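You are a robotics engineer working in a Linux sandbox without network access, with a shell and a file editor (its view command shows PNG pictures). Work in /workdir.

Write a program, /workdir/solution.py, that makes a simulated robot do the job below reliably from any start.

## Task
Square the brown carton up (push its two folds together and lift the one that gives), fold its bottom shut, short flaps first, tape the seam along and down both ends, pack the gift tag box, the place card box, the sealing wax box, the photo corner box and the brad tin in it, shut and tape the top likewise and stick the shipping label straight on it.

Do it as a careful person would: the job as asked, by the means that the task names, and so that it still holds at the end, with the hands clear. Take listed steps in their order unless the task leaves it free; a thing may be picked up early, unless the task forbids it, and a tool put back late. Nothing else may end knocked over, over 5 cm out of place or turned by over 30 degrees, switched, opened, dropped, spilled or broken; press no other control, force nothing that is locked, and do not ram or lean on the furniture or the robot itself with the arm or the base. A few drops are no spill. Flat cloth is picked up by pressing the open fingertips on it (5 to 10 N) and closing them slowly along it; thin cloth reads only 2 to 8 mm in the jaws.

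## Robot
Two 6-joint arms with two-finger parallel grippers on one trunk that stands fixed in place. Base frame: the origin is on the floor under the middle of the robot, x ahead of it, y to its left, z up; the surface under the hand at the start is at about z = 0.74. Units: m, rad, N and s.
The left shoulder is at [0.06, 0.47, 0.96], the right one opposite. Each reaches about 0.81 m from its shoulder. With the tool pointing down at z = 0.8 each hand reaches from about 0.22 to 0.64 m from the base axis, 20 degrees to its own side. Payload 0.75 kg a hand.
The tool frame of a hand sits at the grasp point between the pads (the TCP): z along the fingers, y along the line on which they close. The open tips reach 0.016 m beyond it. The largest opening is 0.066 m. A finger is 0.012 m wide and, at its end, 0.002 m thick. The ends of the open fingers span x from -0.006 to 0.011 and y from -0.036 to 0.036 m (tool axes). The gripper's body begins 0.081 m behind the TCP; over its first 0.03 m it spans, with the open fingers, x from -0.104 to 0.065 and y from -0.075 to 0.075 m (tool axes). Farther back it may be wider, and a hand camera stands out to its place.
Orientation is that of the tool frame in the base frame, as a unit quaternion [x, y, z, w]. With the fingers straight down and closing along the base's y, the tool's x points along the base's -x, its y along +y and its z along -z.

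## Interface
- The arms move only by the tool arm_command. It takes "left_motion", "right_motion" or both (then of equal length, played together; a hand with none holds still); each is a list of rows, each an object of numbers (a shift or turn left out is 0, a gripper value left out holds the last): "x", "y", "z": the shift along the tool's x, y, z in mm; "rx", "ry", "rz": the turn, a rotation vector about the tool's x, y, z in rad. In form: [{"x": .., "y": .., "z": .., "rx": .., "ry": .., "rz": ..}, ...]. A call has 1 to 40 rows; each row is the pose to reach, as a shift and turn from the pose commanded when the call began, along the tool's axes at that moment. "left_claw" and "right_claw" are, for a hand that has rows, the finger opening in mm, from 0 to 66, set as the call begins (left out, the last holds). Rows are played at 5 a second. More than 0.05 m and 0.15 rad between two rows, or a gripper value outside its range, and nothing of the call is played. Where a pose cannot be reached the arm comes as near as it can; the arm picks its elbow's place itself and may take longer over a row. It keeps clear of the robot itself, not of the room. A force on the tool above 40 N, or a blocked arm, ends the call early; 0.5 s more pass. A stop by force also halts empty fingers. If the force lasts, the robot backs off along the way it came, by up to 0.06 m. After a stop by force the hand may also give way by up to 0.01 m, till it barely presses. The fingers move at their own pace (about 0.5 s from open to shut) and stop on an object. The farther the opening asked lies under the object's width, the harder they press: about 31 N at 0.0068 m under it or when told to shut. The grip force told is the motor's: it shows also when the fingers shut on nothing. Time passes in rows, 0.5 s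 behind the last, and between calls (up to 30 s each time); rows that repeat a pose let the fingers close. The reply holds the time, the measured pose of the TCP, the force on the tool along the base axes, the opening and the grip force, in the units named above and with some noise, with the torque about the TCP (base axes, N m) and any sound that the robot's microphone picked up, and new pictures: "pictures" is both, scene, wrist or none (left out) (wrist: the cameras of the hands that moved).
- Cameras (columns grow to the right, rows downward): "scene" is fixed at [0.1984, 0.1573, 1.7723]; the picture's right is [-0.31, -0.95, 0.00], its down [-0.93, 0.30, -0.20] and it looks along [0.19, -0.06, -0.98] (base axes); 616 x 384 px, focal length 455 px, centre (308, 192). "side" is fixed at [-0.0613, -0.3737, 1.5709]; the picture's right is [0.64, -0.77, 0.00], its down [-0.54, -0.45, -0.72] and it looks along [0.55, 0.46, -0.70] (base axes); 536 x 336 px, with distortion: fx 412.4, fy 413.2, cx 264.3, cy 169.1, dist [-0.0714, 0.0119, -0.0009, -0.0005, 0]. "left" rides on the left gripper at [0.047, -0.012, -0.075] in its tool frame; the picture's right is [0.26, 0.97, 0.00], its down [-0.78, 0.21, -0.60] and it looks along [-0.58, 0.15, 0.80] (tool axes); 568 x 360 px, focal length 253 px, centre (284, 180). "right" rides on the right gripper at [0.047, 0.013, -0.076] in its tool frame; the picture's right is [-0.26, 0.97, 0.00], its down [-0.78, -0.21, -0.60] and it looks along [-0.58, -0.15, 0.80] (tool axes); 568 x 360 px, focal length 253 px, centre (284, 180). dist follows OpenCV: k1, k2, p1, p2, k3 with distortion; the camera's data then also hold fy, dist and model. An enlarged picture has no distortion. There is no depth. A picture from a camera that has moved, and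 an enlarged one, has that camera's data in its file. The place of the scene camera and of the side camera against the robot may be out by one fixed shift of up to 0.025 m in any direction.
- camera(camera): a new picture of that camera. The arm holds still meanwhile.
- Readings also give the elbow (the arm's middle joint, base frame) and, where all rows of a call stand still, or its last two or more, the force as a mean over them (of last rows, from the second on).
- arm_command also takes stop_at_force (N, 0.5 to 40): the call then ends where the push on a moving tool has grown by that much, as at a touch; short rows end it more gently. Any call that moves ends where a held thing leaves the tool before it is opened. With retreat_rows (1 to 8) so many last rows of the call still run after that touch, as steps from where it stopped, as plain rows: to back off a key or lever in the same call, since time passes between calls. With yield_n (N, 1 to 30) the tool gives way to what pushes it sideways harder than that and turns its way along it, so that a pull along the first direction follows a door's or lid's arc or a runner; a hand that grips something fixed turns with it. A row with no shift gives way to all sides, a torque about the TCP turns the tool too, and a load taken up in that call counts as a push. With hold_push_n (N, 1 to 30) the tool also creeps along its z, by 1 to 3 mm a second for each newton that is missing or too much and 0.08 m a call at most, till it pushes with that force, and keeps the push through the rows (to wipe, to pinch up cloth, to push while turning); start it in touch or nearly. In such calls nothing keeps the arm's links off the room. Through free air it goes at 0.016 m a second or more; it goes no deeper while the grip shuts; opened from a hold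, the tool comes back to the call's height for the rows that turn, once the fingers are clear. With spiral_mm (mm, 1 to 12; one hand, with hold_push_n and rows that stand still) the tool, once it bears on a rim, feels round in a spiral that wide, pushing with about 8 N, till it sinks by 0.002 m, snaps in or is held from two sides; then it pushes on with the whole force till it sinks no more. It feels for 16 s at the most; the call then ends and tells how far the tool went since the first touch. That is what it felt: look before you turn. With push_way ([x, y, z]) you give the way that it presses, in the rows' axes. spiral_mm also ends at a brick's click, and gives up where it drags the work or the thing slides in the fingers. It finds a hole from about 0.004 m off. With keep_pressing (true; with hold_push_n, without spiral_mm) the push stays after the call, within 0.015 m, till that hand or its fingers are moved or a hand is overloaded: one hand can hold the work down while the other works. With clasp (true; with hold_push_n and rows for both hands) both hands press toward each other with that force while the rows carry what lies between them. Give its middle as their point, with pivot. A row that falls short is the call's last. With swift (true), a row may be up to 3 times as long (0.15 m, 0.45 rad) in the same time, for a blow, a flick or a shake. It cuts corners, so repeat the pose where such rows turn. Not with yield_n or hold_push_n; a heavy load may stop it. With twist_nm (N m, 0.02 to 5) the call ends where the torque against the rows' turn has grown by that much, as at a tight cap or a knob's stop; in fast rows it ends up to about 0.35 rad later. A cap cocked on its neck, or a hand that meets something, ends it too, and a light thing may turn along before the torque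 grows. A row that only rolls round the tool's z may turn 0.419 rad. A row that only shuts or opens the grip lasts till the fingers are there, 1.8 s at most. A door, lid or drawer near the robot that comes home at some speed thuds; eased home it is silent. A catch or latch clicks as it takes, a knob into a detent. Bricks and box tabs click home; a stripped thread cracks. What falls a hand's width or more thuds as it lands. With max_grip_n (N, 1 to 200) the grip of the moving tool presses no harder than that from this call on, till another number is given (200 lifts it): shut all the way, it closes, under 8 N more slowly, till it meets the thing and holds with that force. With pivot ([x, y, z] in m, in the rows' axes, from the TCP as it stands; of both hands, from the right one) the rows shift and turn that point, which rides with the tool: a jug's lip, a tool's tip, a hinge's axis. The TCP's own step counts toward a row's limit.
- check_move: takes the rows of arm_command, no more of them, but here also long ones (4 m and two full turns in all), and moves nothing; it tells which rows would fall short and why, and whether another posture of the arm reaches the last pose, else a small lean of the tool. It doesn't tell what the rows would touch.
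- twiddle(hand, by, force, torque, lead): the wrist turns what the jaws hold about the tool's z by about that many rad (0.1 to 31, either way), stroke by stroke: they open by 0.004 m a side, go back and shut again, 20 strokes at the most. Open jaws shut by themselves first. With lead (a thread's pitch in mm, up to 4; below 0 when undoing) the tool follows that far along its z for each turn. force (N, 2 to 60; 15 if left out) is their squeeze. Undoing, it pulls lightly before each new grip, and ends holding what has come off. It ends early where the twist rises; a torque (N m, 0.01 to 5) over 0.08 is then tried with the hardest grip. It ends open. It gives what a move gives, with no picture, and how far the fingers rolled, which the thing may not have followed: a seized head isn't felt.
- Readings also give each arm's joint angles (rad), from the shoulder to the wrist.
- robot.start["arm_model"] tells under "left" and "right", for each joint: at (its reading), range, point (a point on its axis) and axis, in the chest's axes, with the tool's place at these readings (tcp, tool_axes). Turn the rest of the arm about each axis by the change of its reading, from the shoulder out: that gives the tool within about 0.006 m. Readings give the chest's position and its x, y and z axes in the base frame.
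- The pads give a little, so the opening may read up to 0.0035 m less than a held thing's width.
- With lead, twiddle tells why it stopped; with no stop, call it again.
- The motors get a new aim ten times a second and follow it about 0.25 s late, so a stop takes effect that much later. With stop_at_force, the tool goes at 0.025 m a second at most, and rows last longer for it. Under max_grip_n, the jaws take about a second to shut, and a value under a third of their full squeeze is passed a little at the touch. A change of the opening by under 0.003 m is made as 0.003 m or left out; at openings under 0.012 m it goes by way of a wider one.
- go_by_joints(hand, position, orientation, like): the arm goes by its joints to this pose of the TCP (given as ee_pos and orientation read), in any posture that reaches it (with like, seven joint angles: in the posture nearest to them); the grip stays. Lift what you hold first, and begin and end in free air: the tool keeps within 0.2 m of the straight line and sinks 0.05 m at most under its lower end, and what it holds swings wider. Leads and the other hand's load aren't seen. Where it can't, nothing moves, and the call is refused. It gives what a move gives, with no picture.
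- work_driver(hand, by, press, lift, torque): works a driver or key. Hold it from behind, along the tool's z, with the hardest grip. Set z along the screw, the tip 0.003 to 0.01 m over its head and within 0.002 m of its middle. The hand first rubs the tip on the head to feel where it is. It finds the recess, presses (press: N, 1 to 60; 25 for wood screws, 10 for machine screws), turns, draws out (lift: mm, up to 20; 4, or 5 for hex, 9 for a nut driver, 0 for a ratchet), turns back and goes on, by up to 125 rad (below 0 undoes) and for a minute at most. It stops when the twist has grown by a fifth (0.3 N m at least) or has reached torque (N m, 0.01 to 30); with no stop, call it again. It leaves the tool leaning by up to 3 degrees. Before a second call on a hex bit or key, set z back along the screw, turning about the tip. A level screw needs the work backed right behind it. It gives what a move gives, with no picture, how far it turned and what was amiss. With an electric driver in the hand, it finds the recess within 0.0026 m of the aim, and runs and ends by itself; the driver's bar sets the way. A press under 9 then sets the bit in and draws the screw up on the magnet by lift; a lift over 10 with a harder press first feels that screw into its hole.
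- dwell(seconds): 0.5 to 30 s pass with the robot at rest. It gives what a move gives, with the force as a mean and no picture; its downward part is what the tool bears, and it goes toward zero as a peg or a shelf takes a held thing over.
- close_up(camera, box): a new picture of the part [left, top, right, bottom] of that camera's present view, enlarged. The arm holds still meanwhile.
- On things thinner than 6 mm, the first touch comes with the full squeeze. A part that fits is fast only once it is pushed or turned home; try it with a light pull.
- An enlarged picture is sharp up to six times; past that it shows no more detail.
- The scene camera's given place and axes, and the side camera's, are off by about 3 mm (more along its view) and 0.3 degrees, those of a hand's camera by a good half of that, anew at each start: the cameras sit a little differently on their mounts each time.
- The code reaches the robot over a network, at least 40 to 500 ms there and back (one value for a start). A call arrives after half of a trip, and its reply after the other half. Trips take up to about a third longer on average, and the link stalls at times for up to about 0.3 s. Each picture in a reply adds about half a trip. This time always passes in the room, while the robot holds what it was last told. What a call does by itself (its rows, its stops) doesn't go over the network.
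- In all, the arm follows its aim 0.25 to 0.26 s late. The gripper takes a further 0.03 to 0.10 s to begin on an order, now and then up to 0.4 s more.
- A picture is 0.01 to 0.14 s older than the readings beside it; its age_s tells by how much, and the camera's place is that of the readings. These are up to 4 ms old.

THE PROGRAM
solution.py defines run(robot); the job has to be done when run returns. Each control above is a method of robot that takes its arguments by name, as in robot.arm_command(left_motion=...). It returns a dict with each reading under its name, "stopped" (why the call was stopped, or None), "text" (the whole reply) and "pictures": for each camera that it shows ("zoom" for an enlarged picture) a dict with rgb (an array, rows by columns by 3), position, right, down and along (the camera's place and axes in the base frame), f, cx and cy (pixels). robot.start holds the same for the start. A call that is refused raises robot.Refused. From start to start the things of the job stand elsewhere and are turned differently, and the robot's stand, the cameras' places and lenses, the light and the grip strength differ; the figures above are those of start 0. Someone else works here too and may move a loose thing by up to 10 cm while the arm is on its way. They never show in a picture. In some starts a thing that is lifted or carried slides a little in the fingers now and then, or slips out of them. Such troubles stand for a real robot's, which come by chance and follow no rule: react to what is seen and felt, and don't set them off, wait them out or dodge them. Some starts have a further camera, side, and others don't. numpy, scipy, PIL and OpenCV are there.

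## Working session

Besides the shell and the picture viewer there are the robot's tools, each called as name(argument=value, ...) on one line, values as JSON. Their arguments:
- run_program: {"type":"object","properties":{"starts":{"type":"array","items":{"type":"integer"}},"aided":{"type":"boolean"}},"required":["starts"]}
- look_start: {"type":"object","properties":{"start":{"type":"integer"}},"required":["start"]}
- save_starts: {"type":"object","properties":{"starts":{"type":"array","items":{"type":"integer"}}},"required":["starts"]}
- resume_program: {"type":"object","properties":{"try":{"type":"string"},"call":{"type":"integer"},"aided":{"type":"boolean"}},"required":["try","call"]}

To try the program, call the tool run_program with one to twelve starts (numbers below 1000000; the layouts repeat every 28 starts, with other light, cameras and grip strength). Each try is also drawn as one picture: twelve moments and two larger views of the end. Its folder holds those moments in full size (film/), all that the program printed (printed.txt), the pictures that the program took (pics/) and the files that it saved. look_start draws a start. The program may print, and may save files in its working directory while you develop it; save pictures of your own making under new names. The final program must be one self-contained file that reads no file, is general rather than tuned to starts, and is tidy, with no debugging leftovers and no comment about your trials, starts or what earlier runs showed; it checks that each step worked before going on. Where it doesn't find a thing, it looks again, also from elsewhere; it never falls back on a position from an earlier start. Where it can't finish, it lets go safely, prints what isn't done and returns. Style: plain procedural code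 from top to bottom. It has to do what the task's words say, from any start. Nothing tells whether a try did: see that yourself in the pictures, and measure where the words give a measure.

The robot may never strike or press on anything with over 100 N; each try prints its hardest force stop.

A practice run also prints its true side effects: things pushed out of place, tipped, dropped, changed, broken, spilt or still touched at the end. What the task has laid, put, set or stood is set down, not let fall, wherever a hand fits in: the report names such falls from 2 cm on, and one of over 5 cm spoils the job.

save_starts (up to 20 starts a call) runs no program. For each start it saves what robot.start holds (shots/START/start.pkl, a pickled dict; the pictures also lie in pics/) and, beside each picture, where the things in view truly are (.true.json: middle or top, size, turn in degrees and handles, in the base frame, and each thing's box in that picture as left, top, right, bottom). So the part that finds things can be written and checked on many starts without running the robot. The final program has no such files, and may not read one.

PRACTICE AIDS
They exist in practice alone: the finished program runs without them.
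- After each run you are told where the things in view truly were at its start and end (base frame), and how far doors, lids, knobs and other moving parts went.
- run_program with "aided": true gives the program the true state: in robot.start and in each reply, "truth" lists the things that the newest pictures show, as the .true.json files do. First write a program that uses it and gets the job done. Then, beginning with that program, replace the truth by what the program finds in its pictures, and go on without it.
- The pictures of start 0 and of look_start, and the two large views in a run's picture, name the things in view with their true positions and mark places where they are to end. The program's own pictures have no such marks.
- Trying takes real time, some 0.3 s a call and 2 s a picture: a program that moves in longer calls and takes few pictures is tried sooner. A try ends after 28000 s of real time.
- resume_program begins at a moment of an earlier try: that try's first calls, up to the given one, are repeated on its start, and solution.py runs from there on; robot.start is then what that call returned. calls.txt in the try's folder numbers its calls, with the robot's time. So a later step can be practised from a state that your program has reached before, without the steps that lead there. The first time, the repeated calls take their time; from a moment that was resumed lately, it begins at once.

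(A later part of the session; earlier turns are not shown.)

```bash
cd /workdir; cat src/p1_core.py; ./sm 128 200 | head -80
```

```text
"""Square a carton up, tape its bottom, pack it, tape its top and label it, with two arms."""
import cv2
import numpy as np
from scipy import ndimage
from scipy.optimize import minimize
from scipy.spatial.transform import Rotation


class Failed(Exception):
    """A step could not be done as planned."""


# ------------------------------------------------------------------ geometry

X, Y, Z = np.eye(3)
DEG = np.pi / 180
TABLE = 0.74


def unit(v):
    return np.asarray(v, float) / np.linalg.norm(v)


def rot(axis, angle):
    """The turn about a unit axis."""
    x, y, z = axis
    K = np.array([[0, -z, y], [z, 0, -x], [-y, x, 0]])
    return np.eye(3) + np.sin(angle) * K + (1 - np.cos(angle)) * K @ K


def turn_by(v):
    return Rotation.from_rotvec(v).as_matrix()


def turn_of(R):
    return Rotation.from_matrix(R).as_rotvec()


def frame(z, x):
    """Axes with this z, and with x as near as can be to the given one."""
    z = unit(z)
    x = unit(x - z * (z @ x))
    return np.c_[x, np.cross(z, x), z]


def pose(p, R=np.eye(3)):
    T = np.eye(4)
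    T[:3, :3], T[:3, 3] = R, p
    return T


def inverse(T):
    return pose(-T[:3, :3].T @ T[:3, 3], T[:3, :3].T)


def apply(T, points):
    return np.asarray(points, float) @ T[:3, :3].T + T[:3, 3]


def shifted(T, d):
    return pose(T[:3, 3] + d, T[:3, :3])


def between(A, B, t):
    return pose(A[:3, 3] + t * (B[:3, 3] - A[:3, 3]), A[:3, :3] @ turn_by(t * turn_of(A[:3, :3].T @ B[:3, :3])))


def gap(A, B):
    """Distance and angle between two poses."""
    return np.linalg.norm(B[:3, 3] - A[:3, 3]), np.arccos(np.clip((np.sum(A[:3, :3] * B[:3, :3]) - 1) / 2, -1, 1))


def heading(degrees):
    return np.array([np.cos(degrees * DEG), np.sin(degrees * DEG), 0])


def bearing(v):
    return np.arctan2(v[1], v[0]) / DEG


def wrap(value, period):
    return (value + period / 2) % period - period / 2


def placed(spot, z=0.0):
    """The frame of a thing that stands at spot = (x, y, turn in degrees)."""
    return pose([spot[0], spot[1], z], rot(Z, spot[2] * DEG))


def tool(azimuth, tilt, roll=0):
    """Tool axes: the fingers lean by tilt from straight down toward azimuth; with no roll they close level."""
    return rot(Z, azimuth * DEG) @ rot(Y, np.pi - tilt * DEG) @ rot(Z, roll * DEG)


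def tip(p, R):
    """The tool pose that puts the fingertips at p."""
    return pose(p - 0.016 * R[:, 2], R)


def touch(p, R):
    """The tool pose that puts the shut fingertips over p, with their lowest corner at its height."""
    return tip(p - (corners((-0.004, 0.008), (-0.002, 0.002), (0,)) @ R[2]).min() * Z, R)


def corners(x, y, z):
    return np.array([[a, b, c] for a in x for b in y for c in z], float)


def shell(x, y, z, step=0.02):
    """Points all over the faces of a box."""
    grid = corners(*[np.linspace(a, b, int(np.ceil((b - a) / step)) + 1) for a, b in (x, y, z)])
    return grid[np.isin(grid[:, 0], x) | np.isin(grid[:, 1], y) | np.isin(grid[:, 2], z)]


# ------------------------------------------------------------------ kinematics

SIDE = {'left': 1, 'right': -1}
SHOULDER = {hand: np.array([0.06, 0.47 * side, 0.96]) for hand, side in SIDE.items()}
UPPER, FORE, HAND, UPRIGHT = 0.3058, 0.3, 0.1998, 1.3748
LIMITS = np.array([[-3.054, 3.054], [-1.815, 1.221], [0.035, 3.106], [-3.054, 3.054], [-1.832, 2.199], [-3.054, 3.054]])
FLANGE = rot(Y, np.pi / 2)
MOUNT = {hand: np.eye(4) for hand in SIDE}      # how each arm truly stands against its drawing


def links(hand, q):
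    """A point on each joint's axis, the axes, and the tool's pose, as the robot itself reckons them."""
    m, shoulder = -SIDE[hand], SHOULDER[hand]
    A = rot(Z, m * q[0])
    elbow = shoulder + A @ rot(Y, q[1] - UPRIGHT)[:, 0] * UPPER
    B = A @ rot(Y, q[1] + q[2] - np.pi / 2)
    wrist = elbow + B[:, 0] * FORE
    C = B @ rot(X, m * q[3]) @ rot(Y, q[4])
    R = C @ rot(X, m * q[5]) @ FLANGE
    points = np.array([shoulder, shoulder, elbow, wrist, wrist, wrist])
    axes = np.array([m * Z, A[:, 1], A[:, 1], m * B[:, 0], C[:, 1], m * C[:, 0]])
    return points, axes, pose(wrist + R[:, 2] * HAND, R)


def nominal(hand, q):
    return links(hand, q)[2]


def forward(hand, q):
    return MOUNT[hand] @ nominal(hand, q)


def wrist_of(T):
    return T[:3, 3] - T[:3, 2] * HAND


def postures(hand, T):
    """Both sets of joint angles that give this pose; none where it is out of reach."""
    m, T = -SIDE[hand], inverse(MOUNT[hand]) @ T
    d = wrist_of(T) - SHOULDER[hand]
    r = np.linalg.norm(d)
    if not 0.05 < r < UPPER + FORE - 0.001:
        return []
    yaw, rise = np.arctan2(d[1], d[0]), np.arcsin(d[2] / r)
    lift = UPRIGHT - rise - np.arccos((UPPER ** 2 + r * r - FORE ** 2) / (2 * UPPER * r))
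    bend = np.pi / 2 - rise + np.arccos((FORE ** 2 + r * r - UPPER ** 2) / (2 * FORE * r)) - lift
    M = (rot(Z, yaw) @ rot(Y, lift + bend - np.pi / 2)).T @ T[:3, :3] @ FLANGE.T
    pitch = np.arccos(np.clip(M[0, 0], -1, 1))
    return [np.array([m * yaw, lift, bend, m * np.arctan2(s * M[1, 0], -s * M[2, 0]), s * pitch,
                      m * np.arctan2(s * M[0, 1], s * M[0, 2])]) for s in (1, -1)]


def nearest(hand, T, near):
    """The joint angles for this pose that follow on from near."""
    found = postures(hand, T)
    if not found:
        raise Failed(f'the {hand} hand cannot reach {np.round(T[:3, 3], 2)}')
    for q in found:
        q[[3, 5]] = near[[3, 5]] + wrap(q - near, 2 * np.pi)[[3, 5]]
    return min(found, key=lambda q: np.abs(q - near).sum())


def slack(q):
    """How far the joints are from their ends."""
    return min((q - LIMITS[:, 0]).min(), (LIMITS[:, 1] - q).min())


def hand_points(hand, opening):
    """Points on the outside of a hand, in its tool frame: rail, two cameras, motor, wrist and fingers."""
    y = -0.012 * SIDE[hand]
    parts = [shell((-0.022, 0.022), (-0.075, 0.075), (-0.1, -0.072), 0.03),
             shell((0.036, 0.062), (y - 0.018, y + 0.018), (-0.09, -0.066), 0.04),
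             shell((-0.098, -0.065), (-0.022, 0.022), (-0.135, -0.098), 0.04),
             shell((-0.122, -0.098), (-0.022, 0.022), (-0.135, -0.115), 0.05),
             shell((-0.07, 0.036), (-0.03, 0.03), (-0.15, -0.113), 0.04),
             shell((-0.035, 0.035), (-0.035, 0.035), (-0.235, -0.15), 0.04)]
    for z in (0.016, 0.004, -0.012, -0.03, -0.046, -0.06):
        t = min(1, (0.016 - z) / 0.062)
        outer = opening / 2 + 0.002 + 0.023 * t
        parts.append(corners((-0.004 - 0.023 * t, 0.008 + 0.019 * t), (-outer, outer), (z,)))
    return np.vstack(parts)
128_start56 0 131 42 105 153 71 157 110 170 111 146 96 -> lay_strip4
   lay_strip2@309: 655 grip 80 F20 seat [10.5  0.   6.5  1.9] w22.0 roller [-109  -13   30]
   lay_strip2@309: 704 grip 86 F20 seat [11.4 -0.   9.   1. ] w21.7 roller [-111  262  -85]
   lay_strip4@733: 1485 heard: thud
   lay_strip4@733: 1485 FAILED lay_strip4 lay_strip Failed the tape gun has left the hand ['lay_strip:1874', 'put_gun_back:1769', 'see_grip:2248', 'see_grip:1709']
   lay_strip4@733: 1595 FAILED lay_strip4 lay_strip Failed the right arm found no way ['lay_strip:1880', 'put_gun_back:1774', 'play:2232', 'play:403', 'carry_on:422', 'play:2232', 'play:403', 'carry_on:420', 'hop:343']
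   lay_strip4@733: 1597 grip 199 F20 seat [21.7 -0.   7.4  5.8] w21.7 roller [-231  291  -56]
   lay_strip4@733: 1604 grip 201 F20 seat [29.5 -0.   8.3  3.9] w22.0 roller [-90 260 -11]
   lay_strip4@733: 1612 FAILED lay_strip4 let_go Failed the right arm found no way ['let_go:2153', 'put_gun_back:1774', 'play:2232', 'play:403', 'carry_on:420', 'hop:343']
   lay_strip4@733: 1614 grip 203 F20 seat [32.5 -0.  11.1  5.8] w22.0 roller [-164  365  -43]
   lay_strip4@733: 1620 grip 205 F20 seat [41.5  0.  13.1  7.4] w21.7 roller [-209  308  -19]
   ...
128_start59 0 86 43 110 151 69 152 109 173 109 149 74 152 125 -> end
   end@840: 1580 DONE []
128_start60 0 66 43 105 149 71 147 109 196 98 149 92 149 127 -> end
   pack@397: 926 STOP in row 7 (left hand): the held thing left the tool1] r [ 260 -699 1016] F[0 1 0]
   end@847: 1577 DONE []
128_start63 0 154 41 116 140 47 139 100 174 90 143 90 141 111 -> end
   square_up@50: 109 STOP in row 2 (left hand): the force on the tool passed its limit at 40  l [395 184 754] F[ 4 -1  1] r [ 376 -197  750] F[-2 -1  1]
   square_up@50: 111 FAILED square_up square_up Failed in row 2 (left hand): the force on the tool passed its limit at 40 N (th ['square_up:1347', 'open_out:1308', 'withdraw:1296', 'go:445', 'play:2232', 'play:403', '
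   square_up@50: 138 STOP in row 2 (left hand): the force on the tool passed its limit at 40  l [390 188 753] F[ 3 -2  1] r [ 373 -191  748] F[-1 -1  0]
   square_up@50: 140 FAILED square_up square_up Failed in row 2 (left hand): the force on the tool passed its limit at 40 N (th ['square_up:1347', 'open_out:1308', 'withdraw:1296', 'go:445', 'play:2232', 'play:403', '
   end@890: 1557 DONE []
128_start66 0 66 37 90 273 39 175 92 152 86 122 59 -> lay_strip4
   lay_strip4@794: 1313 STOP in row 3 (right hand): the force on the tool passed its limit at 40 l [430   0 847] F[1 0 3] r [ 684 -173  858] F[-2 -1 -2]
   lay_strip4@794: 1314 FAILED lay_strip4 lay_strip Failed in row 3 (right hand): the force on the tool passed its limit at 40 N (t ['lay_strip:1873', 'run_tape:1819', 'roll:1798', 'go:445', 'play:2232', 'play:403', 'ca
   lay_strip4@794: 1315 STOP in row 3 (right hand): the force on the tool passed its limit at 40 l [430   0 847] F[-1  1  1] r [ 684 -179  853] F[-2 -1  1]
   lay_strip4@794: 1316 FAILED lay_strip4 let_go Failed in row 3 (right hand): the force on the tool passed its limit at 40 N (t ['let_go:2149', 'rise:1179', 'go:445', 'play:2232', 'play:403', 'carry_on:416']
   lay_strip4@794: 1317 STOP in row 3 (right hand): the force on the tool passed its limit at 40 l [430   0 847] F[0 1 0] r [ 683 -184  850] F[0 0 0]
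   lay_strip4@794: 1318 FAILED lay_strip4 let_go Failed in row 3 (right hand): the force on the tool passed its limit at 40 N (t ['let_go:2149', 'rise:1179', 'go:445', 'play:2232', 'play:403', 'carry_on:416']
   lay_strip4@794: 1319 STOP in row 3 (right hand): the force on the tool passed its limit at 40 l [430   0 847] F[1 1 0] r [ 683 -189  847] F[0 0 1]
   lay_strip4@794: 1320 FAILED lay_strip4 let_go Failed in row 3 (right hand): the force on the tool passed its limit at 40 N (t ['let_go:2149', 'rise:1179', 'go:445', 'play:2232', 'play:403', 'carry_on:416']
   lay_strip4@794: 1320 taped scene 226 [0.769 1.   ]
   lay_strip4@794: 1322 STOP go_by_joints (right hand): the force on the tool passed its limit at 40 N (the r l [429   0 847] F[0 1 1] r [ 682 -191  847] F[-2 -2 -4]
   ...
128_start67 0 -> square_up
   square_up@49: 118 STOP in row 22 (left hand): the force on the tool passed its limit at 40 l [382 189 744] F[1 2 2] r [376 -59 894] F[2 0 4]
   square_up@49: 119 FAILED square_up square_up Failed in row 22 (left hand): the force on the tool passed its limit at 40 N (t ['square_up:1347', 'open_out:1327', 'go:445', 'play:2232', 'play:403', 'carry_on:416']
   square_up@49: 154 STOP in row 2 (right hand): the force on the tool passed its limit at 40 l [412  93 764] F[ 3 -4  3] r [425 -41 785] F[-1  1  0]
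   square_up@49: 155 FAILED square_up square_up Failed in row 2 (right hand): the force on the tool passed its limit at 40 N (t ['square_up:1345', 'slide_flat:1233', 'go:445', 'play:2232', 'play:403', 'carry_on:416']
   square_up@49: 183 STOP in row 2 (right hand): the force on the tool passed its limit at 50 l [408  60 770] F[-3  2  1] r [425 -73 789] F[-3 -2  1]
   square_up@49: 185 FAILED square_up square_up Failed in row 2 (right hand): the force on the tool passed its limit at 50 N (t ['square_up:1345', 'slide_flat:1233', 'go:445', 'play:2232', 'play:403', 'carry_on:416']
   square_up@49: 210 STOP in row 2 (right hand): the force on the tool passed its limit at 48 l [409  60 768] F[0 0 2] r [425 -72 788] F[2 2 1]
   square_up@49: 212 FAILED square_up square_up Failed in row 2 (right hand): the force on the tool passed its limit at 48 N (t ['square_up:1345', 'slide_flat:1233', 'go:445', 'play:2232', 'play:403', 'carry_on:416']
128_start70 0 84 68 -> fold_shut
   stand_on_top@97: 168 FAILED stand_on_top stand_on_top Failed something is in the way beside the carton ['stand_on_top:1404', 'turn_over:1373']
   fold_shut@132: 324 FAILED fold_shut fold_shut Failed the carton could not be moved to where it is taped ['fold_shut:1543', 'drag_to:1496']
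   fold_shut@132: 486 FAILED fold_shut fold_shut Failed the carton could not be moved to where it is taped ['fold_shut:1543', 'drag_to:1496']
   fold_shut@132: 612 FAILED fold_shut fold_shut Failed the carton could not be moved to where it is taped ['fold_shut:1543', 'drag_to:1496']
   fold_shut@132: 743 FAILED fold_shut fold_shut Failed the carton could not be moved to where it is taped ['fold_shut:1543', 'drag_to:1496']
128_start71 0 52 35 84 119 59 123 95 -> pack
   lay_strip2@259: 432 grip 68 F34 seat [-11.1   0.   10.2  13.8] w21.6 roller [-162  225  -89]
   lay_strip2@259: 438 grip 70 F32 seat [-10.4   0.   14.2  15.4] w21.6 roller [-370   95  106]
   lay_strip2@259: 459 grip 73 F33 seat [-13.9   0.   17.7  13.7] w21.6 roller [-152   10   -8]
   lay_strip2@259: 475 grip 75 F33 seat [-9.2 -0.  13.4 15.6] w21.6 roller [-109  -13   40]
   lay_strip2@259: 491 grip 77 F34 seat [-9.1 -0.  13.2 15.2] w21.6 roller [-67  -1  64]
   lay_strip2@259: 507 grip 79 F33 seat [-8.6  0.  12.6 15.4] w21.6 roller [-81 132 116]
   lay_strip2@259: 511 grip 81 F33 seat [-8.7 -0.  12.8 14.9] w21.6 roller [-153  215  -87]
   pack@396: 680 STOP in row 8 (left hand): the held thing left the tool2] r [ 261 -699 1006] F[-1  1  0]
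   pack@396: 716 FAILED pack pack Failed the sealing wax box is not to be seen ['pack:2007', 'look_for:1017']
   pack@396: 750 FAILED pack pack Failed the sealing wax box is not to be seen ['pack:2007', 'look_for:1017']
   ...
128_start78 0 60 40 89 133 67 137 105 165 104 185 71 135 112 -> end
   lay_strip3@543: 996 grip 129 F33 seat [-16.6   0.   12.5  25.7] w21.7 roller [-292  204  -13]
   lay_strip3@543: 996 FAILED lay_strip3 lay_strip Failed the tape gun has slid in the hand ['lay_strip:1872', 'pick_gun:1753', 'check_grip:1718']
   lay_strip3@543: 998 grip 131 F34 seat [-13.9  -0.   10.5  26.6] w21.7 roller [-282  194   69]
   lay_strip3@543: 1003 grip 133 F33 seat [-13.4  -0.    9.6  28.3] w21.7 roller [-246  233   -1]
   end@849: 1473 DONE []
128_start81 0 85 37 116 344 44 293 94 243 88 -> lay_strip3
   lay_strip@180: 328 grip 40 F25 seat [-19.5   0.   17.2  32.4] w21.7 roller [-274  300  -84]
   lay_strip@180: 328 FAILED lay_strip lay_strip Failed the tape gun has slid in the hand ['lay_strip:1872', 'pick_gun:1753', 'check_grip:1718']
   lay_strip@180: 330 grip 42 F26 seat [-19.5   0.   15.9  32.4] w21.7 roller [-274  296   -6]
   lay_strip@180: 335 grip 44 F25 seat [-18.4   0.   16.4  31.6] w21.7 roller [-319  208  -84]
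   lay_strip3@886: 1682 grip 299 F26 seat [-17.1   0.   10.8  20.3] w21.7 roller [-381  208  -10]
   lay_strip3@886: 1682 FAILED lay_strip3 lay_strip Failed the tape gun has slid in the hand ['lay_strip:1879', 'pick_gun:1753', 'check_grip:1718']
   lay_strip3@886: 1684 grip 301 F26 seat [-17.3   0.    9.9  19.6] w21.7 roller [-385  204   79]
   lay_strip3@886: 1688 grip 303 F26 seat [-16.5   0.    9.2  20.7] w21.7 roller [-247  312  -13]
   lay_strip3@886: 1752 heard: thud
   lay_strip3@886: 1752 grip 321 F26 seat [ -2.5  -0.  142.6   4.8] w20.0 roller [-288  312 -150]
   ...
```

```bash
cd /workdir; cat src/p8_packing.py; cat dev/dbg.py; cat mk
```

```text
# ------------------------------------------------------------------ packing

# The things are stacked in the middle, where the short flaps don't reach when they are creased. For each: its place along
# and across the carton, the height of its underside when let go, how far from its middle it is held, and the hand's least tilt.
STACK = {'gift tag box': (-0.023, 0.012, 0.758, 0.025, 18), 'sealing wax box': (0.031, 0.009, 0.76, 0.028, 18),
         'place card box': (-0.003, 0.005, 0.783, 0.027, 10), 'photo corner box': (-0.002, -0.022, 0.811, 0.02, 0),
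         'brad tin': (-0.002, 0.035, 0.811, 0, 0)}
OVER_UNDERSIDE, OVER_FLAPS = 0.008, 0.945


def opening_for(name):
    return min(0.066, ITEMS[name][1] + 0.016)


def grasping_way(name, off, tilts, lifted):
    """The left hand comes down on a thing, so far beyond its middle and as little tilted as can be, and lifts it to this height."""
    spot = SPOT[name]
    turns = (0, -25, 25, -50, 50, -75, 75) if name == 'brad tin' else spot[2] + np.array([0, -180, 180])
    ways = [[tip(np.r_[spot[:2], z + OVER_UNDERSIDE] + off * heading(turn), tool(turn, tilt))
             for z in (TRAY_FLOOR + 0.08, TRAY_FLOOR, lifted)] for tilt in tilts for turn in sorted(turns, key=abs)]
    return choose('left', ways, opening_for(name), (name, 'tray', 'table'), 0.04)


def picking_way(name):
    off, least = STACK[name][3:]
    return grasping_way(name, off, range(least, 31, 4), OVER_FLAPS)


def packing_way(spot, name, picking):
    """The left hand, tilted as it was in picking a thing up, lowers it into the carton, shifts it to its place and sets it down."""
    along, across, z, off, _ = STACK[name]
    tilt = np.arccos(np.clip(-picking[0][2, 2], -1, 1)) / DEG
    return [tip(at(spot, shift, across + off, level + OVER_UNDERSIDE), tool(spot[2] - 90, tilt))
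            for shift, level in ((0, OVER_FLAPS), (0, z + 0.03), (along, z + 0.022), (along, z))]


def make_room(names):
    """See that the carton stands where the left hand reaches into it, but is not in its way at the things."""
    pickings = {name: picking_way(name) for name in names}
    hands = np.vstack([apply(way[1], hand_points('left', 0.066)) for way in pickings.values()])

    def margins(spot):
        return ([ease('left', packing_way(spot, name, way)[::3])[0] for name, way in pickings.items()]
                + [4 * floor_room(spot), 2 * (spot[0] - STATE['mat'][0] + 0.18), 0.25 - 0.005 * abs(spot[2] - 90),
                   5 * distance(hands, spot, LENGTH / 2, BREADTH / 2, 0.915) - 0.02, spare('left', drag_way([spot]), 0.04, ('carton',))])

    if min(margins(SPOT['carton'][:3])) < 0.03:
        starts = [(x, SPOT['tray'][1] - y, 90) for x in (0.36, 0.4) for y in (0.26, 0.29, 0.32, 0.36)]
        drag_to(best_plan(margins, starts, [0.02, 0.02, 6]))


def holds(name):
    return abs(width('left') - ITEMS[name][1] + 0.001) < 0.005


def pick_up(name, way):
    """Tells whether the left hand has lifted the thing."""
    over, down, up = STATE['picking'] = way
    approach('left', way, opening_for(name))
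    if not still_in_view(name, 'left'):
        return False
    go(0.015, left=down)
    settle('left')
    if not blocked('left'):
        jaws(left=0)
    if holds(name):
        go(0.02, left=up)
    if not holds(name):
        jaws(left=opening_for(name))
        go(left=up)
        return False
    del BLOCKS[name]
    ARM['left']['held'] = apply(inverse(down) @ placed(SPOT[name]), shape_of(name)[0][0][1])
    return True


def put_thing_down():
    name = STATE['to pack'][0]
    over, down, up = STATE['picking']
    approach('left', [up, down])
    go(0.015, left=down)
    ARM['left']['held'] = np.zeros((0, 3))
    jaws(left=opening_for(name))
    go(left=up)
    remember(name, SPOT[name])


def bring_back(name):
    """Fetch a thing that has got too far off to be packed from there, and set it down where it first lay."""
    way = grasping_way(name, 0, (35, 45, 55), 0.8)
    if pick_up(name, way):
        back = placed(STATE['first spots'][name], 0.004) @ inverse(placed(SPOT[name]))
        STATE['picking'], SPOT[name] = [back @ T for T in way], STATE['first spots'][name]
        put_thing_down()


def pack_one(name):
    """Put one thing into the carton. Tells whether it got there."""
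    if not pick_up(name, picking_way(name)):
        return False
    see_carton()
    over, *down = way = packing_way(SPOT['carton'], name, STATE['picking'])
    approach('left', way)
    if holds(name):
        go(0.015, left=down)
        settle('left')
    packed = holds(name)
    ARM['left']['held'] = np.zeros((0, 3))
    jaws(left=min(0.066, ITEMS[name][1] + 0.008))
    go(0.02, left=way[-2::-1] if packed else over)
    return packed


def pack():
    left = STATE.setdefault('to pack', list(STACK))
    STATE.setdefault('first spots', dict(SPOT))
    for _ in range(len(left) + 6):
        park()
        look_for(left[0], swing=88)
        if ease('left', picking_way(left[0]))[0] < -0.03:
            bring_back(left[0])
            continue
        make_room(left)
        if pack_one(left[0]):
            left.pop(0)
        if not left:
            park()
            return see_carton()
    raise Failed(f'the {left[0]} could not be packed')


# ------------------------------------------------------------------ the label

def pinching(spot, z, turn, tilt, roll=0, back=0.0):
    """The right hand's fingertips above and below the near right corner of a label at this spot and height."""
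    corner = apply(placed(spot, z), [-0.048 - 0.002 * (turn > 80), -0.022, 0])
    return tip(corner - back * heading(spot[2] + turn), tool(spot[2] + turn, tilt, roll - 90))


def label_place(spot):
    return np.r_[at(spot, 0, -0.015, 0)[:2], spot[2] - 180]


def laying_way(place, turn, flip):
    """The label comes down with its hanging end held up, and is levelled as it lands. Then the open fingers are drawn off it."""
    return [pinching(place, on_top(place, 0, 0, up)[2], turn, 65, flip + roll, back) for up, roll, back in
            ((0.12, 0, 0), (0.08, -25, 0), (0.045, -20, 0), (0.025, -10, 0), (0.008, 0, 0), (0.012, 0, 0.05), (0.1, 0, 0.06))]


def dab(spot, along, across):
    """The left hand's fingertips on the label."""
    return tip(on_top(spot, along, across - 0.015, 0.002), tool(spot[2] + 146, 40))


def peeling_ways(spot):
    """Ways to pinch the label and draw it off its feeder, by the fingers' angle to its length, the hand's roll and its tilt."""
    drawn = np.r_[spot[:2] + 0.02 * heading(spot[2])[:2], spot[2]]
    stations = (spot, 0.1, 0.035), (spot, 0, 0.032), (spot, 0, 0), (spot, 0.02, 0), (drawn, 0.06, 0), (drawn, 0.2, 0)
    return {(turn, flip, tilt): [pinching(place, LABEL_HEIGHT + up, turn, tilt, flip, back) for place, up, back in stations]
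            for flip in (0, 180) for turn in (65, 75, 85) for tilt in (70, 65, 60)}


def label_on_feeder():
    picture = look_at(around(SPOT['label'], 0.1, LABEL_HEIGHT), 0)
    face = corners(np.arange(-0.05, 0.05, 0.005), np.arange(-0.03, 0.03, 0.005), (LABEL_HEIGHT,))
    return sample(picture, share(picture, 'white'), apply(placed(SPOT['label']), face)).mean() > 0.5


def peel_label():
    """Take the label off its feeder. Gives the angle between the fingers and the label's length, and the hand's roll."""
    for _ in range(4):
        look_for('label')
        spot = SPOT['label']
        ways = peeling_ways(spot)
        STATE['peels'] = STATE.get('peels', 0) + 1
        way = choose('right', ways.values(), 0.02, ('feeder',), 0.08 * STATE['peels'] - 0.01)
        approach('right', way, 0.02)
        go(0.02, right=way[1])
        settle('right')
        if blocked('right'):
            raise Failed('something is in the way beside the label')
        look_for('label', reach=0.03, swing=8)
        if apart(SPOT['label'], spot) > 0.008:
            go(right=way[0])
        else:
            go(0.008, right=way[2])
            settle('right')
            jaws(right=0)
            go(0.01, right=way[3:])
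            if not label_on_feeder():
                hanging = corners((-0.057, 0.057), (-0.038, 0.038), (-0.03, 0))
                ARM['right']['held'] = apply(inverse(way[2]) @ placed(spot, LABEL_HEIGHT), hanging)
                return next(key[:2] for key, option in ways.items() if option is way)
        park('right')
    raise Failed('the label could not be taken')


def lay_label(turn, flip):
    """Lay the label on the carton. The left hand holds it there while the right one lets go."""
    spot = see_carton()
    over, *down, out, away = way = laying_way(label_place(spot), turn, flip)
    approach('right', way)
    if not still_there(0.03):
        raise Failed('the carton has been moved')
    expect_carton('upright', spot)
    go(0.02, right=down[0])
    settle('right')
    ARM['right']['held'] = np.zeros((0, 3))
    go(0.006, right=down[1:])
    hold = dab(spot, -0.025, 0.015)
    approach('left', [shifted(hold, 0.06 * Z + 0.04 * Y), hold], 0)
    press('left', hold, 8)
    jaws(right=0.012)
    go(0.005, right=out)
    go(right=away)
    park('right')
    rise('left', by=0.02)


def smooth_label():
    """Press the label down from its middle outward."""
    spot = SPOT['carton']
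    if gap(aim('left'), dab(spot, 0, 0))[0] > 0.08:
        spot = see_carton()
        approach('left', [shifted(dab(spot, 0, 0), up * Z) for up in (0.06, 0)], 0)
    for along, across in [(0, 0)] + [(along, across) for along in (-0.022, 0.022, -0.046, 0.046) for across in (0.026, -0.026)]:
        press('left', dab(spot, along, across), 6)
        rise('left', by=0.02)
    rise('left', by=0.06)
    park()


def stick_label():
    if 'pinch' not in STATE:
        STATE['pinch'] = peel_label()
    if len(ARM['right']['held']):
        lay_label(*STATE['pinch'])
    smooth_label()
    place = label_place(see_carton())
    seen, match = find('stuck label', look_at(around(place, 0.12, 0.85), 0), place, 0.04, 24)
    if match < LABEL_MATCH or abs(seen[2] - place[2]) > 5:
        STATE['doubts'].append('the label does not seem to be straight on the carton')


# ================================================================== development overlay
import pickle, os, glob, time, traceback, json
from PIL import Image
np.set_printoptions(precision=3, suppress=True, linewidth=220, legacy='1.25')
DEV = dict(calls=0, truth={}, pics=[], shows=[], t0=time.time(), stage='')
_call, _take, _fit_carton, _find, _play, _hop = call, take, fit_carton, find, play, hop
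def clock(): return STATE['readings'].get('clock', 0)
def log(*a):
    with open('log.txt', 'a') as f: print('%4.0f' % clock(), *a, file=f)
    if str(a[0]) in ('FAILED', 'DONE'): print(*a)
def call(control, **k):
    DEV['calls'] += 1
    try: r = _call(control, **k)
    except STATE['robot'].Refused as e:
        DEV['calls'] -= 1; log('REFUSED', control, k.get('hand'), str(e)[:150], np.round(joints(k.get('hand', 'right')), 2), np.round(k.get('like', []), 2)); raise
    for t in r.get('truth') or []: DEV['truth'][t['name']] = dict(t, when=DEV['calls'])
    if r.get('stopped'): log('STOP', control, r['stopped'][:75], *[f"{h[0]} {np.round(apply(actual(h), FINGERTIP) * 1000).astype(int)} F{np.round(r[h + '_wrist_force']).astype(int)}" for h in SIDE])
    elif 'short by' in r.get('text', ''): log('SHORT', [s for s in r['text'].split('\n') if 'short by' in s][0][:110])
    for s in r.get('text', '').split('\n'):
        if s.startswith('heard'): log(s[:70])
    return r
def take(name, box=None):
    p = _take(name, box); p['n'] = len(DEV['pics']); DEV['last'] = p
    DEV['pics'].append(dict({k: v for k, v in p.items() if k != 'rgb'}, jpg=cv2.imencode('.webp', p['rgb'], [cv2.IMWRITE_WEBP_QUALITY, 98])[1], stage=DEV['stage'], clock=clock(), tools={h: actual(h) for h in SIDE}, spots=dict(SPOT)))
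    return p
def show(p, parts, text):
    im = p['rgb'].copy()
    if parts:
        L = paint(p, parts); im[cv2.dilate(L, np.ones((2, 2), np.uint8)) != cv2.erode(L, np.ones((2, 2), np.uint8))] = (255, 0, 255)
    cv2.putText(im, f"{p.get('n')} t{clock():.0f} {text}", (4, 22), 0, 0.7, (255, 255, 0), 2)
    DEV['shows'].append(1); Image.fromarray(im).save('show_%03d.jpg' % len(DEV['shows']), quality=88)
def fresh(name):
    t = DEV['truth'].get(name); return t if t and t['when'] >= DEV['calls'] - 1 else None
def flaps():
    return {n.split()[2][0] + n.split()[3][0]: round(t['now']) for n, t in DEV['truth'].items() if n.endswith(('flap', 'left wall')) and fresh(n) and abs(t.get('now', 0)) > 3}
def fit_carton(pictures, stance, guess, reach, swing):
    x, m, tot = _fit_carton(pictures, stance, guess, reach, swing); t = fresh('brown carton')
    log('carton', pictures[0]['n'], stance, np.round(x[:2] * 1000).astype(int), np.round(x[2], 1), np.round(x[3:]).astype(int), 'm%.2f' % m, 'd', np.round((x - guess)[:2] * 1000).astype(int), flaps() or '')
    show(pictures[0], carton_parts(stance, x), stance); return x, m, tot
def find(name, picture, guess, reach=0.0, swing=0):
    s, m = _find(name, picture, guess, reach, swing)
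    if reach < 0.1 or m < 0.45 or DEV['stage'] != 'look_round' or name in ITEMS:
        if DEV['stage'] != 'look_round' or m < 0.45 or name in ('tape gun', 'label', 'tray'):
            log(name, picture['camera'], picture['n'], np.round(s[:2] * 1000).astype(int), np.round(s[2], 1), 'm%.2f' % m)
            show(picture, [(k, apply(placed(s), q)) for k, q in shape_of(name)[0]], name)
    return s, m
def play(paths, hold=0, **o):
    _play(paths, hold, **o)
    with open('moves.txt', 'a') as f:
        for h in paths: print('%6.1f' % clock(), DEV['calls'], h[0], np.round(apply(aim(h), FINGERTIP) * 1000).astype(int), 'err', np.round((apply(actual(h), FINGERTIP) - apply(aim(h), FINGERTIP)) * 1000, 1), 'push', np.round(ARM[h]['push'][1], 0), 'F', np.round(STATE['readings'][h + '_wrist_force']), 'w%.1f' % (width(h) * 1000), file=f)
def true_gun():
    t = DEV['truth'].get('blue tape gun')
    if not t or t['when'] < DEV['calls'] - 3: return None
    T = inverse(actual('right')); c, h = [apply(T, p) for p in (t['centre'], t['handles'][0])]
    f = lambda x: np.r_[apply(gripped(x), [0.1405, 0.0505, 0]) - c, apply(gripped(x), [0.235, 0.033, 0]) - h]
    from scipy.optimize import least_squares
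    return least_squares(f, np.zeros(4)).x
_see_grip, _contrast = see_grip, contrast
def grip_log(tag):
    x = true_gun(); T = actual('right'); c = SPOT['carton']; F = inverse(pose(on_top(c, 0, 0, 0), rot(Z, c[2] * DEG)))
    log(tag, 'F%.0f' % STATE['readings']['right_grip_force'], 'seat', np.round(GUN['seat'], 1), 'w%.1f' % (width('right') * 1000), 'roller', np.round(apply(F, (T @ gripped(GUN['seat']))[:3, 3]) * 1000).astype(int), *([] if x is None else ['true', np.round(x, 1), np.round(apply(F, (T @ gripped(x))[:3, 3]) * 1000).astype(int)]))
    return x
def see_grip():
    r = _see_grip(); x = grip_log('grip %d' % (len(DEV['pics']) - 2)); p = DEV['last']; show(p, gun_parts(p, actual('right') @ gripped(GUN['seat'])), 'gun')
    if x is not None: DEV['pics'][-2].update(truth=x, width=width('right'))
    return r
def watch():
    if DEV['truth']: show(look_at(apply(actual('right') @ gripped(GUN['seat']), GUN_BODY), 0.02), None, 'watch')
    grip_log('watch')
def contrast(p, places):
    c = _contrast(p, places); v = (np.linalg.norm(c, axis=1) > 0.045) & (c[:, 2] > -0.33) if p['camera'] == 'scene' else c[:, 1] < -0.13; log('taped', p['camera'], p['n'], v.mean(1))
    show(p, [(1, np.array([on_top(SPOT['carton'], a, c, u) for a, u in (places[0], places[-1]) for c in (-0.024, 0.024)]))], 'tape %s' % v.mean(1)); return c
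def peek(points, text='', margin=0.03): show(look_at(np.atleast_2d(points), margin), None, text)
_settle = settle
def settle(*h):
    _settle(*h)
    if DEV['stage'] == 'stick_label' and len(ARM['right']['held']):
        p = look_at(around(label_place(SPOT['carton']), 0.09, 0.93), 0); DEV['pics'][-1].update(hover=STATE['pinch'], label=fresh('shipping label')); show(p, None, 'hover'); log('hover', p['n'], STATE['pinch'])
KEEP = ['STATE', 'ARM', 'BLOCKS', 'CAMERA', 'MOUNT', 'SPOT', 'PLACE'] + [n for n in ('GUN', 'PACKED') if n in globals()]
def mark(name):
    robot = STATE.pop('robot'); os.makedirs('marks', exist_ok=True)
    for c in CAMERA.values():
        if 'whole' in c: c['whole'].pop('shares', None)
    STATE['readings'].pop('pictures', None)
    pickle.dump(({k: globals()[k] for k in KEEP}, DEV['calls']), open(f'marks/{clock():07.1f}_{name}.pkl', 'wb')); STATE['robot'] = robot
    log('MARK', name, 'call', DEV['calls'], 'real %.0f' % (time.time() - DEV['t0']))
def attempt(step):
    try: step()
    except Exception as why:
        log('FAILED', DEV['stage'], step.__name__, type(why).__name__, str(why)[:80], [f'{f.name}:{f.lineno}' for f in traceback.extract_tb(why.__traceback__)][1:]); return str(why)
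def run(robot):
    begin(robot); first = 0; names = [s.__name__ for s, _ in STEPS]; names = [n + (str(names[:i].count(n) + 1) if n in names[:i] else '') for i, n in enumerate(names)]
    if robot.start.get('clock', 1) > 0:
        fs = [f for f in glob.glob('/workdir/runs/1*/marks/*.pkl') if abs(float(os.path.basename(f)[:7]) - robot.start['clock']) < 6 and f.split('/')[3] >= '113']
        f = min(fs, key=lambda f: sum(np.abs(np.subtract(pickle.load(open(f, 'rb'))[0]['STATE']['readings'][k], robot.start[k])).sum() * w for k, w in (('left_joint angles', 100), ('right_joint angles', 100), ('clock', 0.2))))
        saved, DEV['calls'] = pickle.load(open(f, 'rb')); RESUME = (0, os.path.basename(f)[8:-4])
        for k, v in saved.items(): globals()[k].update(v)
        STATE['robot'] = robot; STATE.setdefault('doubts', []); STATE['readings'].update(robot.start); first = names.index(RESUME[1]) if RESUME[1] in names else int(saved['STATE'].get('next', 4)); log('resumed', f, robot.start.get('clock'))
    try:
        if 'experiment' in globals(): return experiment()
        for (step, _), name in zip(STEPS[first:], names[first:]):
            DEV['stage'] = name
            if name == UNTIL or UNTIL.isdigit() and names.index(name) >= first + int(UNTIL): break
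            if name != 'calibrate': mark(name)
            for _ in range(4):
                if not attempt(step): break
                for _ in range(3):
                    if not attempt(let_go): break
            else: return
            if step.__name__ == 'calibrate': log('offsets', *[np.round(ARM[h]['offset'] / DEG, 1) for h in SIDE], 'mat', STATE['mat'])
        else: DEV['stage'] = 'end'; STATE['next'] = len(STEPS)
        mark(DEV['stage'])
        log('DONE', STATE['doubts'])
    finally:
        pickle.dump(DEV['pics'], open('pics.pkl', 'wb'))
#!/bin/bash
# ./mk final | ./mk [until: stage name or number of steps]   (dev build; resume finds its mark by the clock)
cd /workdir
if [ "$1" = final ]; then cat src/p*.py > solution.py
else cat src/p*.py dev/dbg.py > solution.py; [ -f tmp/extra.py ] && cat tmp/extra.py >> solution.py; echo "UNTIL = '$1'" >> solution.py; fi
python3 -m py_compile solution.py && python3 -m pyflakes solution.py 2>/dev/null | grep -v "imported but unused\|redefinition" | head; true
```

```bash
cd /workdir; ls runs/ | tail -12; ls runs/128_start66 | head -20; ls runs/128_start66/film; grep -n "131[0-9]\|130[0-9]" runs/128_start66/log.txt | cut -c1-220 | head -30; grep -n "^13[01]" runs/128_start66/moves.txt | head -20
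```

```text
126_start19
127_start19
128_start56
128_start59
128_start60
128_start63
128_start66
128_start67
128_start70
128_start71
128_start78
128_start81
calls.txt
film
film.png
log.txt
marks
moves.txt
pics
pics.pkl
printed.txt
show_001.jpg
show_002.jpg
show_003.jpg
show_004.jpg
show_005.jpg
show_006.jpg
show_007.jpg
show_008.jpg
show_009.jpg
show_010.jpg
show_011.jpg
00_0s.png
01_44s.png
02_81s.png
03_135s.png
04_223s.png
05_308s.png
06_476s.png
07_628s.png
08_777s.png
09_961s.png
10_1126s.png
11_1380s.png
208:1307 grip 223 F31 seat [-1.   0.   1.8  1.4] w21.8 roller [-153    0   -8]
209:1313 STOP arm_command stopped in row 3 (right hand): the force on the tool passed its limit at 40 l [430   0 847] F[1 0 3] r [ 684 -173  858] F[-2 -1 -2]
210:1313 heard: rip
211:1314 FAILED lay_strip4 lay_strip Failed stopped in row 3 (right hand): the force on the tool passed its limit at 40 N (t ['lay_strip:1873', 'run_tape:1819', 'roll:1798', 'go:445', 'play:2232', 'play:403', 'carry_on:4
212:1315 STOP arm_command stopped in row 3 (right hand): the force on the tool passed its limit at 40 l [430   0 847] F[-1  1  1] r [ 684 -179  853] F[-2 -1  1]
213:1316 FAILED lay_strip4 let_go Failed stopped in row 3 (right hand): the force on the tool passed its limit at 40 N (t ['let_go:2149', 'rise:1179', 'go:445', 'play:2232', 'play:403', 'carry_on:416']
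214:1317 STOP arm_command stopped in row 3 (right hand): the force on the tool passed its limit at 40 l [430   0 847] F[0 1 0] r [ 683 -184  850] F[0 0 0]
215:1318 FAILED lay_strip4 let_go Failed stopped in row 3 (right hand): the force on the tool passed its limit at 40 N (t ['let_go:2149', 'rise:1179', 'go:445', 'play:2232', 'play:403', 'carry_on:416']
216:1319 STOP arm_command stopped in row 3 (right hand): the force on the tool passed its limit at 40 l [430   0 847] F[1 1 0] r [ 683 -189  847] F[0 0 1]
442:1306.6 827 r [ 702 -188  892] err [ 0.8 -1.3  6. ] push [0. 0. 0.] F [-13.  -2.   3.] w21.8
443:1309.1 830 r [ 691 -180  868] err [ 0.   0.5 -3.5] push [0. 0. 0.] F [ 20.   4. -18.] w21.8
444:1309.9 831 r [ 691 -180  868] err [-2.1  1.  -5.5] push [0. 0. 0.] F [ 22.   5. -22.] w21.8
445:1310.8 832 r [ 691 -180  868] err [-2.3  0.5 -6.9] push [0. 0. 0.] F [ 22.   6. -23.] w21.8
446:1311.6 833 r [ 691 -180  868] err [ 0.7 -0.4 -3.4] push [0. 0. 0.] F [ 11.   2. -24.] w21.8
```

```bash
cd /workdir; cat dev/off.py; cat tmp/v2.py; tail -45 runs/128_start66/moves.txt | head -30; sed -n 825,842p runs/128_start66/calls.txt | cut -c1-250
```

```text
import sys, pickle, glob, time
from PIL import Image
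for _f in sorted(glob.glob('/workdir/src/p*.py')): exec(compile(open(_f).read(), _f, 'exec'))
np.set_printoptions(precision=4, suppress=True, linewidth=200)
for h in SIDE: ARM[h] = dict(offset=np.zeros(6), q=HOME.copy(), way=np.zeros(6), bias=np.zeros(6), lag=LAG.copy(), seen=[], load=NO_FORCE, push=NO_FORCE, held=np.zeros((0, 3)), opening=0.066)
DBG = False
def conv(name, shot, q=None):
    p = dict(camera=name, rgb=shot['rgb'], f=shot['f'], centre=np.array([shot['cx'], shot['cy']]) - 0.5, told=pose(shot['position'], frame(shot['along'], np.asarray(shot['right']))), joints=q)
    CAMERA.setdefault(name, dict(error=np.eye(4), balance=None)); p['pose'] = camera_pose(p); return p
def save(im, f='/workdir/tmp/a.png'): Image.fromarray(np.ascontiguousarray(im)).save(f)
def tile(ims, cols, w=380):
    ims = [cv2.resize(i, (w, int(w * 0.625)), interpolation=cv2.INTER_AREA) for i in ims]; ims += [ims[0] * 0] * (-len(ims) % cols)
    return np.vstack([np.hstack(ims[k:k + cols]) for k in range(0, len(ims), cols)])
def calib(run, views=None, verbose=True):
    CAMERA.clear()
    for h in SIDE: ARM[h]['offset'] = np.zeros(6); MOUNT[h] = np.eye(4)
    d = pickle.load(open(run + '/data.pkl', 'rb')); t = time.time()
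    P = {k: conv('scene', d[k]) for k in ('scene', 'mat', 'gun', 'tray')}; CAMERA['scene']['whole'] = P['scene']
    V = [conv(h, s, q) for i, (h, q, s) in enumerate(d['views']) if views is None or i % 6 in views]
    balance_on_mat([P['mat']])
    for h in SIDE: balance_on_mat([v for v in V if v['camera'] == h])
    mat = find_mat(P['scene'])
    for v in V + [P['mat']]: v['marks'] = grid_marks(v)
    R = {h: calibrate_arm(h, [v for v in V if v['camera'] == h], mat) for h in SIDE}
    grid = join_arms({h: R[h][0] for h in SIDE}); s = calibrate_scene(P['mat'], V, mat, grid)
    for p in P.values(): p['pose'] = camera_pose(p)
    if verbose:
        print(run[5:], 'L', np.round(ARM['left']['offset'] / DEG, 1), 'R', np.round(ARM['right']['offset'] / DEG, 1), 'grid', np.round(grid % 0.05 * 1000, 1), 'apart', np.round(wrap(R['left'][0] - R['right'][0], .05) * 1000), 'scene', np.round((P['mat']['pose'] - P['mat']['told'])[:3, 3] * 1000), round(s, 2), 'good', [int(R[h][1]) for h in SIDE], 't%.0f' % (time.time() - t))
    return d, P, V, grid
def rect(p, z, x0, x1, y0, y1, res=0.0005, grid=0.02):
    xs = np.arange(x1, x0, -res); ys = np.arange(y1, y0, -res)
    u = project(p, corners(xs, ys, (z,))).reshape(len(xs), len(ys), 2).astype(np.float32)
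    im = cv2.remap(p['rgb'], u[..., 0], u[..., 1], cv2.INTER_CUBIC)
    for x in np.arange(np.ceil(x0 / grid) * grid, x1, grid) if grid else []:
        r = int(round((x1 - x) / res)); im[r:r + 1, ::5] = (255, 255, 0); cv2.putText(im, f'{x:.2f}', (0, r), 0, 0.35, (255, 255, 0))
    for y in np.arange(np.ceil(y0 / grid) * grid, y1, grid) if grid else []:
        c = int(round((y1 - y) / res)); im[::5, c:c + 1] = (255, 255, 0); cv2.putText(im, f'{y:.2f}', (c, 10), 0, 0.3, (255, 255, 0))
    return im
def restore(run, stage=None):
    f = (sorted(glob.glob(f'/workdir/runs/{run}/marks/*{stage or ""}.pkl')) or [open(f'/workdir/runs/{run}/log.txt').readline().split()[2]])[-1]
    for k, v in pickle.load(open(f, 'rb'))[0].items(): globals()[k].update(v)
    P = pickle.load(open(f'/workdir/runs/{run}/pics.pkl', 'rb'))
    for p in P: p['rgb'] = cv2.imdecode(p['jpg'], 1)
    return P
def outline(p, parts, im=None, c=(255, 0, 255)):
    im = p['rgb'].copy() if im is None else im; L = paint(p, parts); im[cv2.dilate(L, np.ones((2, 2), np.uint8)) != cv2.erode(L, np.ones((2, 2), np.uint8))] = c; return im
exec(open('/workdir/dev/off.py').read())
ims=[]
for a in sys.argv[1].split():
    r,ids=a.split(':'); P=pickle.load(open(f'/workdir/runs/{r}/pics.pkl','rb'))
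    for i in ids.split(','):
        im=cv2.imdecode(P[int(i)]['jpg'],1); cv2.putText(im,f'{r[4:]}:{i}',(4,22),0,0.7,(255,255,0),2); ims.append(im)
save(tile(ims,int(sys.argv[2]),int(sys.argv[3])))
1208.4 771 l [375 113 819] err [-0.4  1.3 -2.6] push [0. 0. 0.] F [-9.  8.  3.] w0.0
1208.4 771 r [ 480 -116  819] err [ 1.2 -2.9 -6.1] push [0. 0. 0.] F [10.  2. -2.] w0.0
1218.0 773 l [534  76 869] err [1.4 1.2 0.5] push [0. 0. 0.] F [-2.  1. -6.] w0.0
1218.0 773 r [318 -81 869] err [-1.2 -1.6 -3.9] push [0. 0. 0.] F [ 1. -0. -9.] w0.0
1225.8 778 l [383 109 869] err [-0.2  0.1  1.3] push [0. 0. 0.] F [ 8. -5. -4.] w0.0
1225.8 778 r [451 -88 868] err [ 0.3 -1.7 -2.3] push [0. 0. 0.] F [-12.  -6.   1.] w0.0
1227.2 780 l [383 109 819] err [-0.9 -1.9  0.4] push [0. 0. 0.] F [ 1. -3.  3.] w0.0
1227.2 780 r [451 -88 819] err [ 0.3 -1.9 -1.6] push [0. 0. 0.] F [2. 0. 3.] w0.0
1228.8 781 l [389  91 819] err [-0.2  0.9 -1.1] push [0. 0. 0.] F [-7.  9.  6.] w0.0
1228.8 781 r [445 -71 819] err [ 1.4 -1.3 -1.3] push [0. 0. 0.] F [-10.  -8.   2.] w0.0
1235.0 782 l [479  80 869] err [1.8 0.7 1.3] push [0. 0. 0.] F [-2.  0. -7.] w0.0
1235.0 782 r [350 -63 868] err [ 0.2  0.5 -2.4] push [0. 0. 0.] F [ 2.  1. -6.] w0.0
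1238.7 786 l [500  70 869] err [ 2.   1.5 -0.6] push [0. 0. 0.] F [-15.   8.   3.] w0.0
1238.7 786 r [369 -74 869] err [-0.2 -1.3 -1.9] push [0. 0. 0.] F [-6. -4.  3.] w0.0
1240.1 788 l [500  70 818] err [ 1.3  1.6 -1.1] push [0. 0. 0.] F [ 4. -3.  4.] w0.0
1240.1 788 r [369 -74 818] err [ 0.4 -2.6 -0.4] push [0. 0. 0.] F [0. 1. 3.] w0.0
1241.3 789 l [488  57 819] err [ 1.6  0.7 -0.5] push [0. 0. 0.] F [20. -8. -5.] w0.0
1241.3 789 r [381 -61 819] err [ 1.3 -2.1 -1.5] push [0. 0. 0.] F [-6. -8.  3.] w0.0
1247.4 790 l [495  65 869] err [ 0.9  1.2 -0. ] push [0. 0. 0.] F [-2.  1. -6.] w0.0
1247.4 790 r [366 -78 869] err [ 1.5 -0.6 -0.2] push [0. 0. 0.] F [ 0.  2. -5.] w0.0
1264.6 800 r [ 476 -240  822] err [-0.1  1.3 -1.5] push [0. 0. 0.] F [-6. -4.  3.] w50.0
1266.7 802 r [ 476 -240  742] err [-0.7  1.9  2.6] push [0. 0. 0.] F [ 1.  1. 11.] w49.7
1267.5 803 r [ 476 -240  742] err [0.3 2.1 1.7] push [0. 0. 0.] F [-1.  2. 18.] w50.0
1268.4 804 r [ 476 -240  742] err [1.3 1.1 1.9] push [0. 0. 0.] F [-14.  -3.  11.] w50.2
1269.2 805 r [ 476 -240  742] err [1.4 1.6 1.9] push [0. 0. 0.] F [ 4.  6. 18.] w50.2
1270.8 806 r [ 476 -240  742] err [ 4.4 -1.9  1.7] push [0. 0. 0.] F [-0.  3. 16.] w21.8
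1278.1 807 r [ 407 -231  917] err [ 2.2 -1.6 -1.9] push [0. 0. 0.] F [ 2. -1.  3.] w21.8
1279.7 808 r [ 407 -231  987] err [ 3.1 -1.9 -1.7] push [0. 0. 0.] F [  1.  -0. -10.] w21.8
1292.9 818 l [362  51 943] err [-1.3  0.2 -2.6] push [0. 0. 0.] F [-5.  8.  1.] w65.5
1294.6 820 l [428  -1 933] err [-1.4 -0.2 -0.9] push [0. 0. 0.] F [-7.  9.  1.] w65.5
825 1301.8 s go_by_joints
826 1304.1 s go_by_joints
827 1306.6 s arm_command
828 1306.7 s camera
829 1306.9 s close_up
830 1309.1 s arm_command
831 1309.9 s arm_command
832 1310.8 s arm_command
833 1311.6 s arm_command
834 1312.8 s arm_command
835 1313.7 s go_by_joints
836 1314.8 s arm_command
837 1315.7 s go_by_joints
838 1316.8 s arm_command
839 1317.7 s go_by_joints
840 1318.9 s arm_command
841 1319.8 s go_by_joints
842 1319.9 s close_up
```

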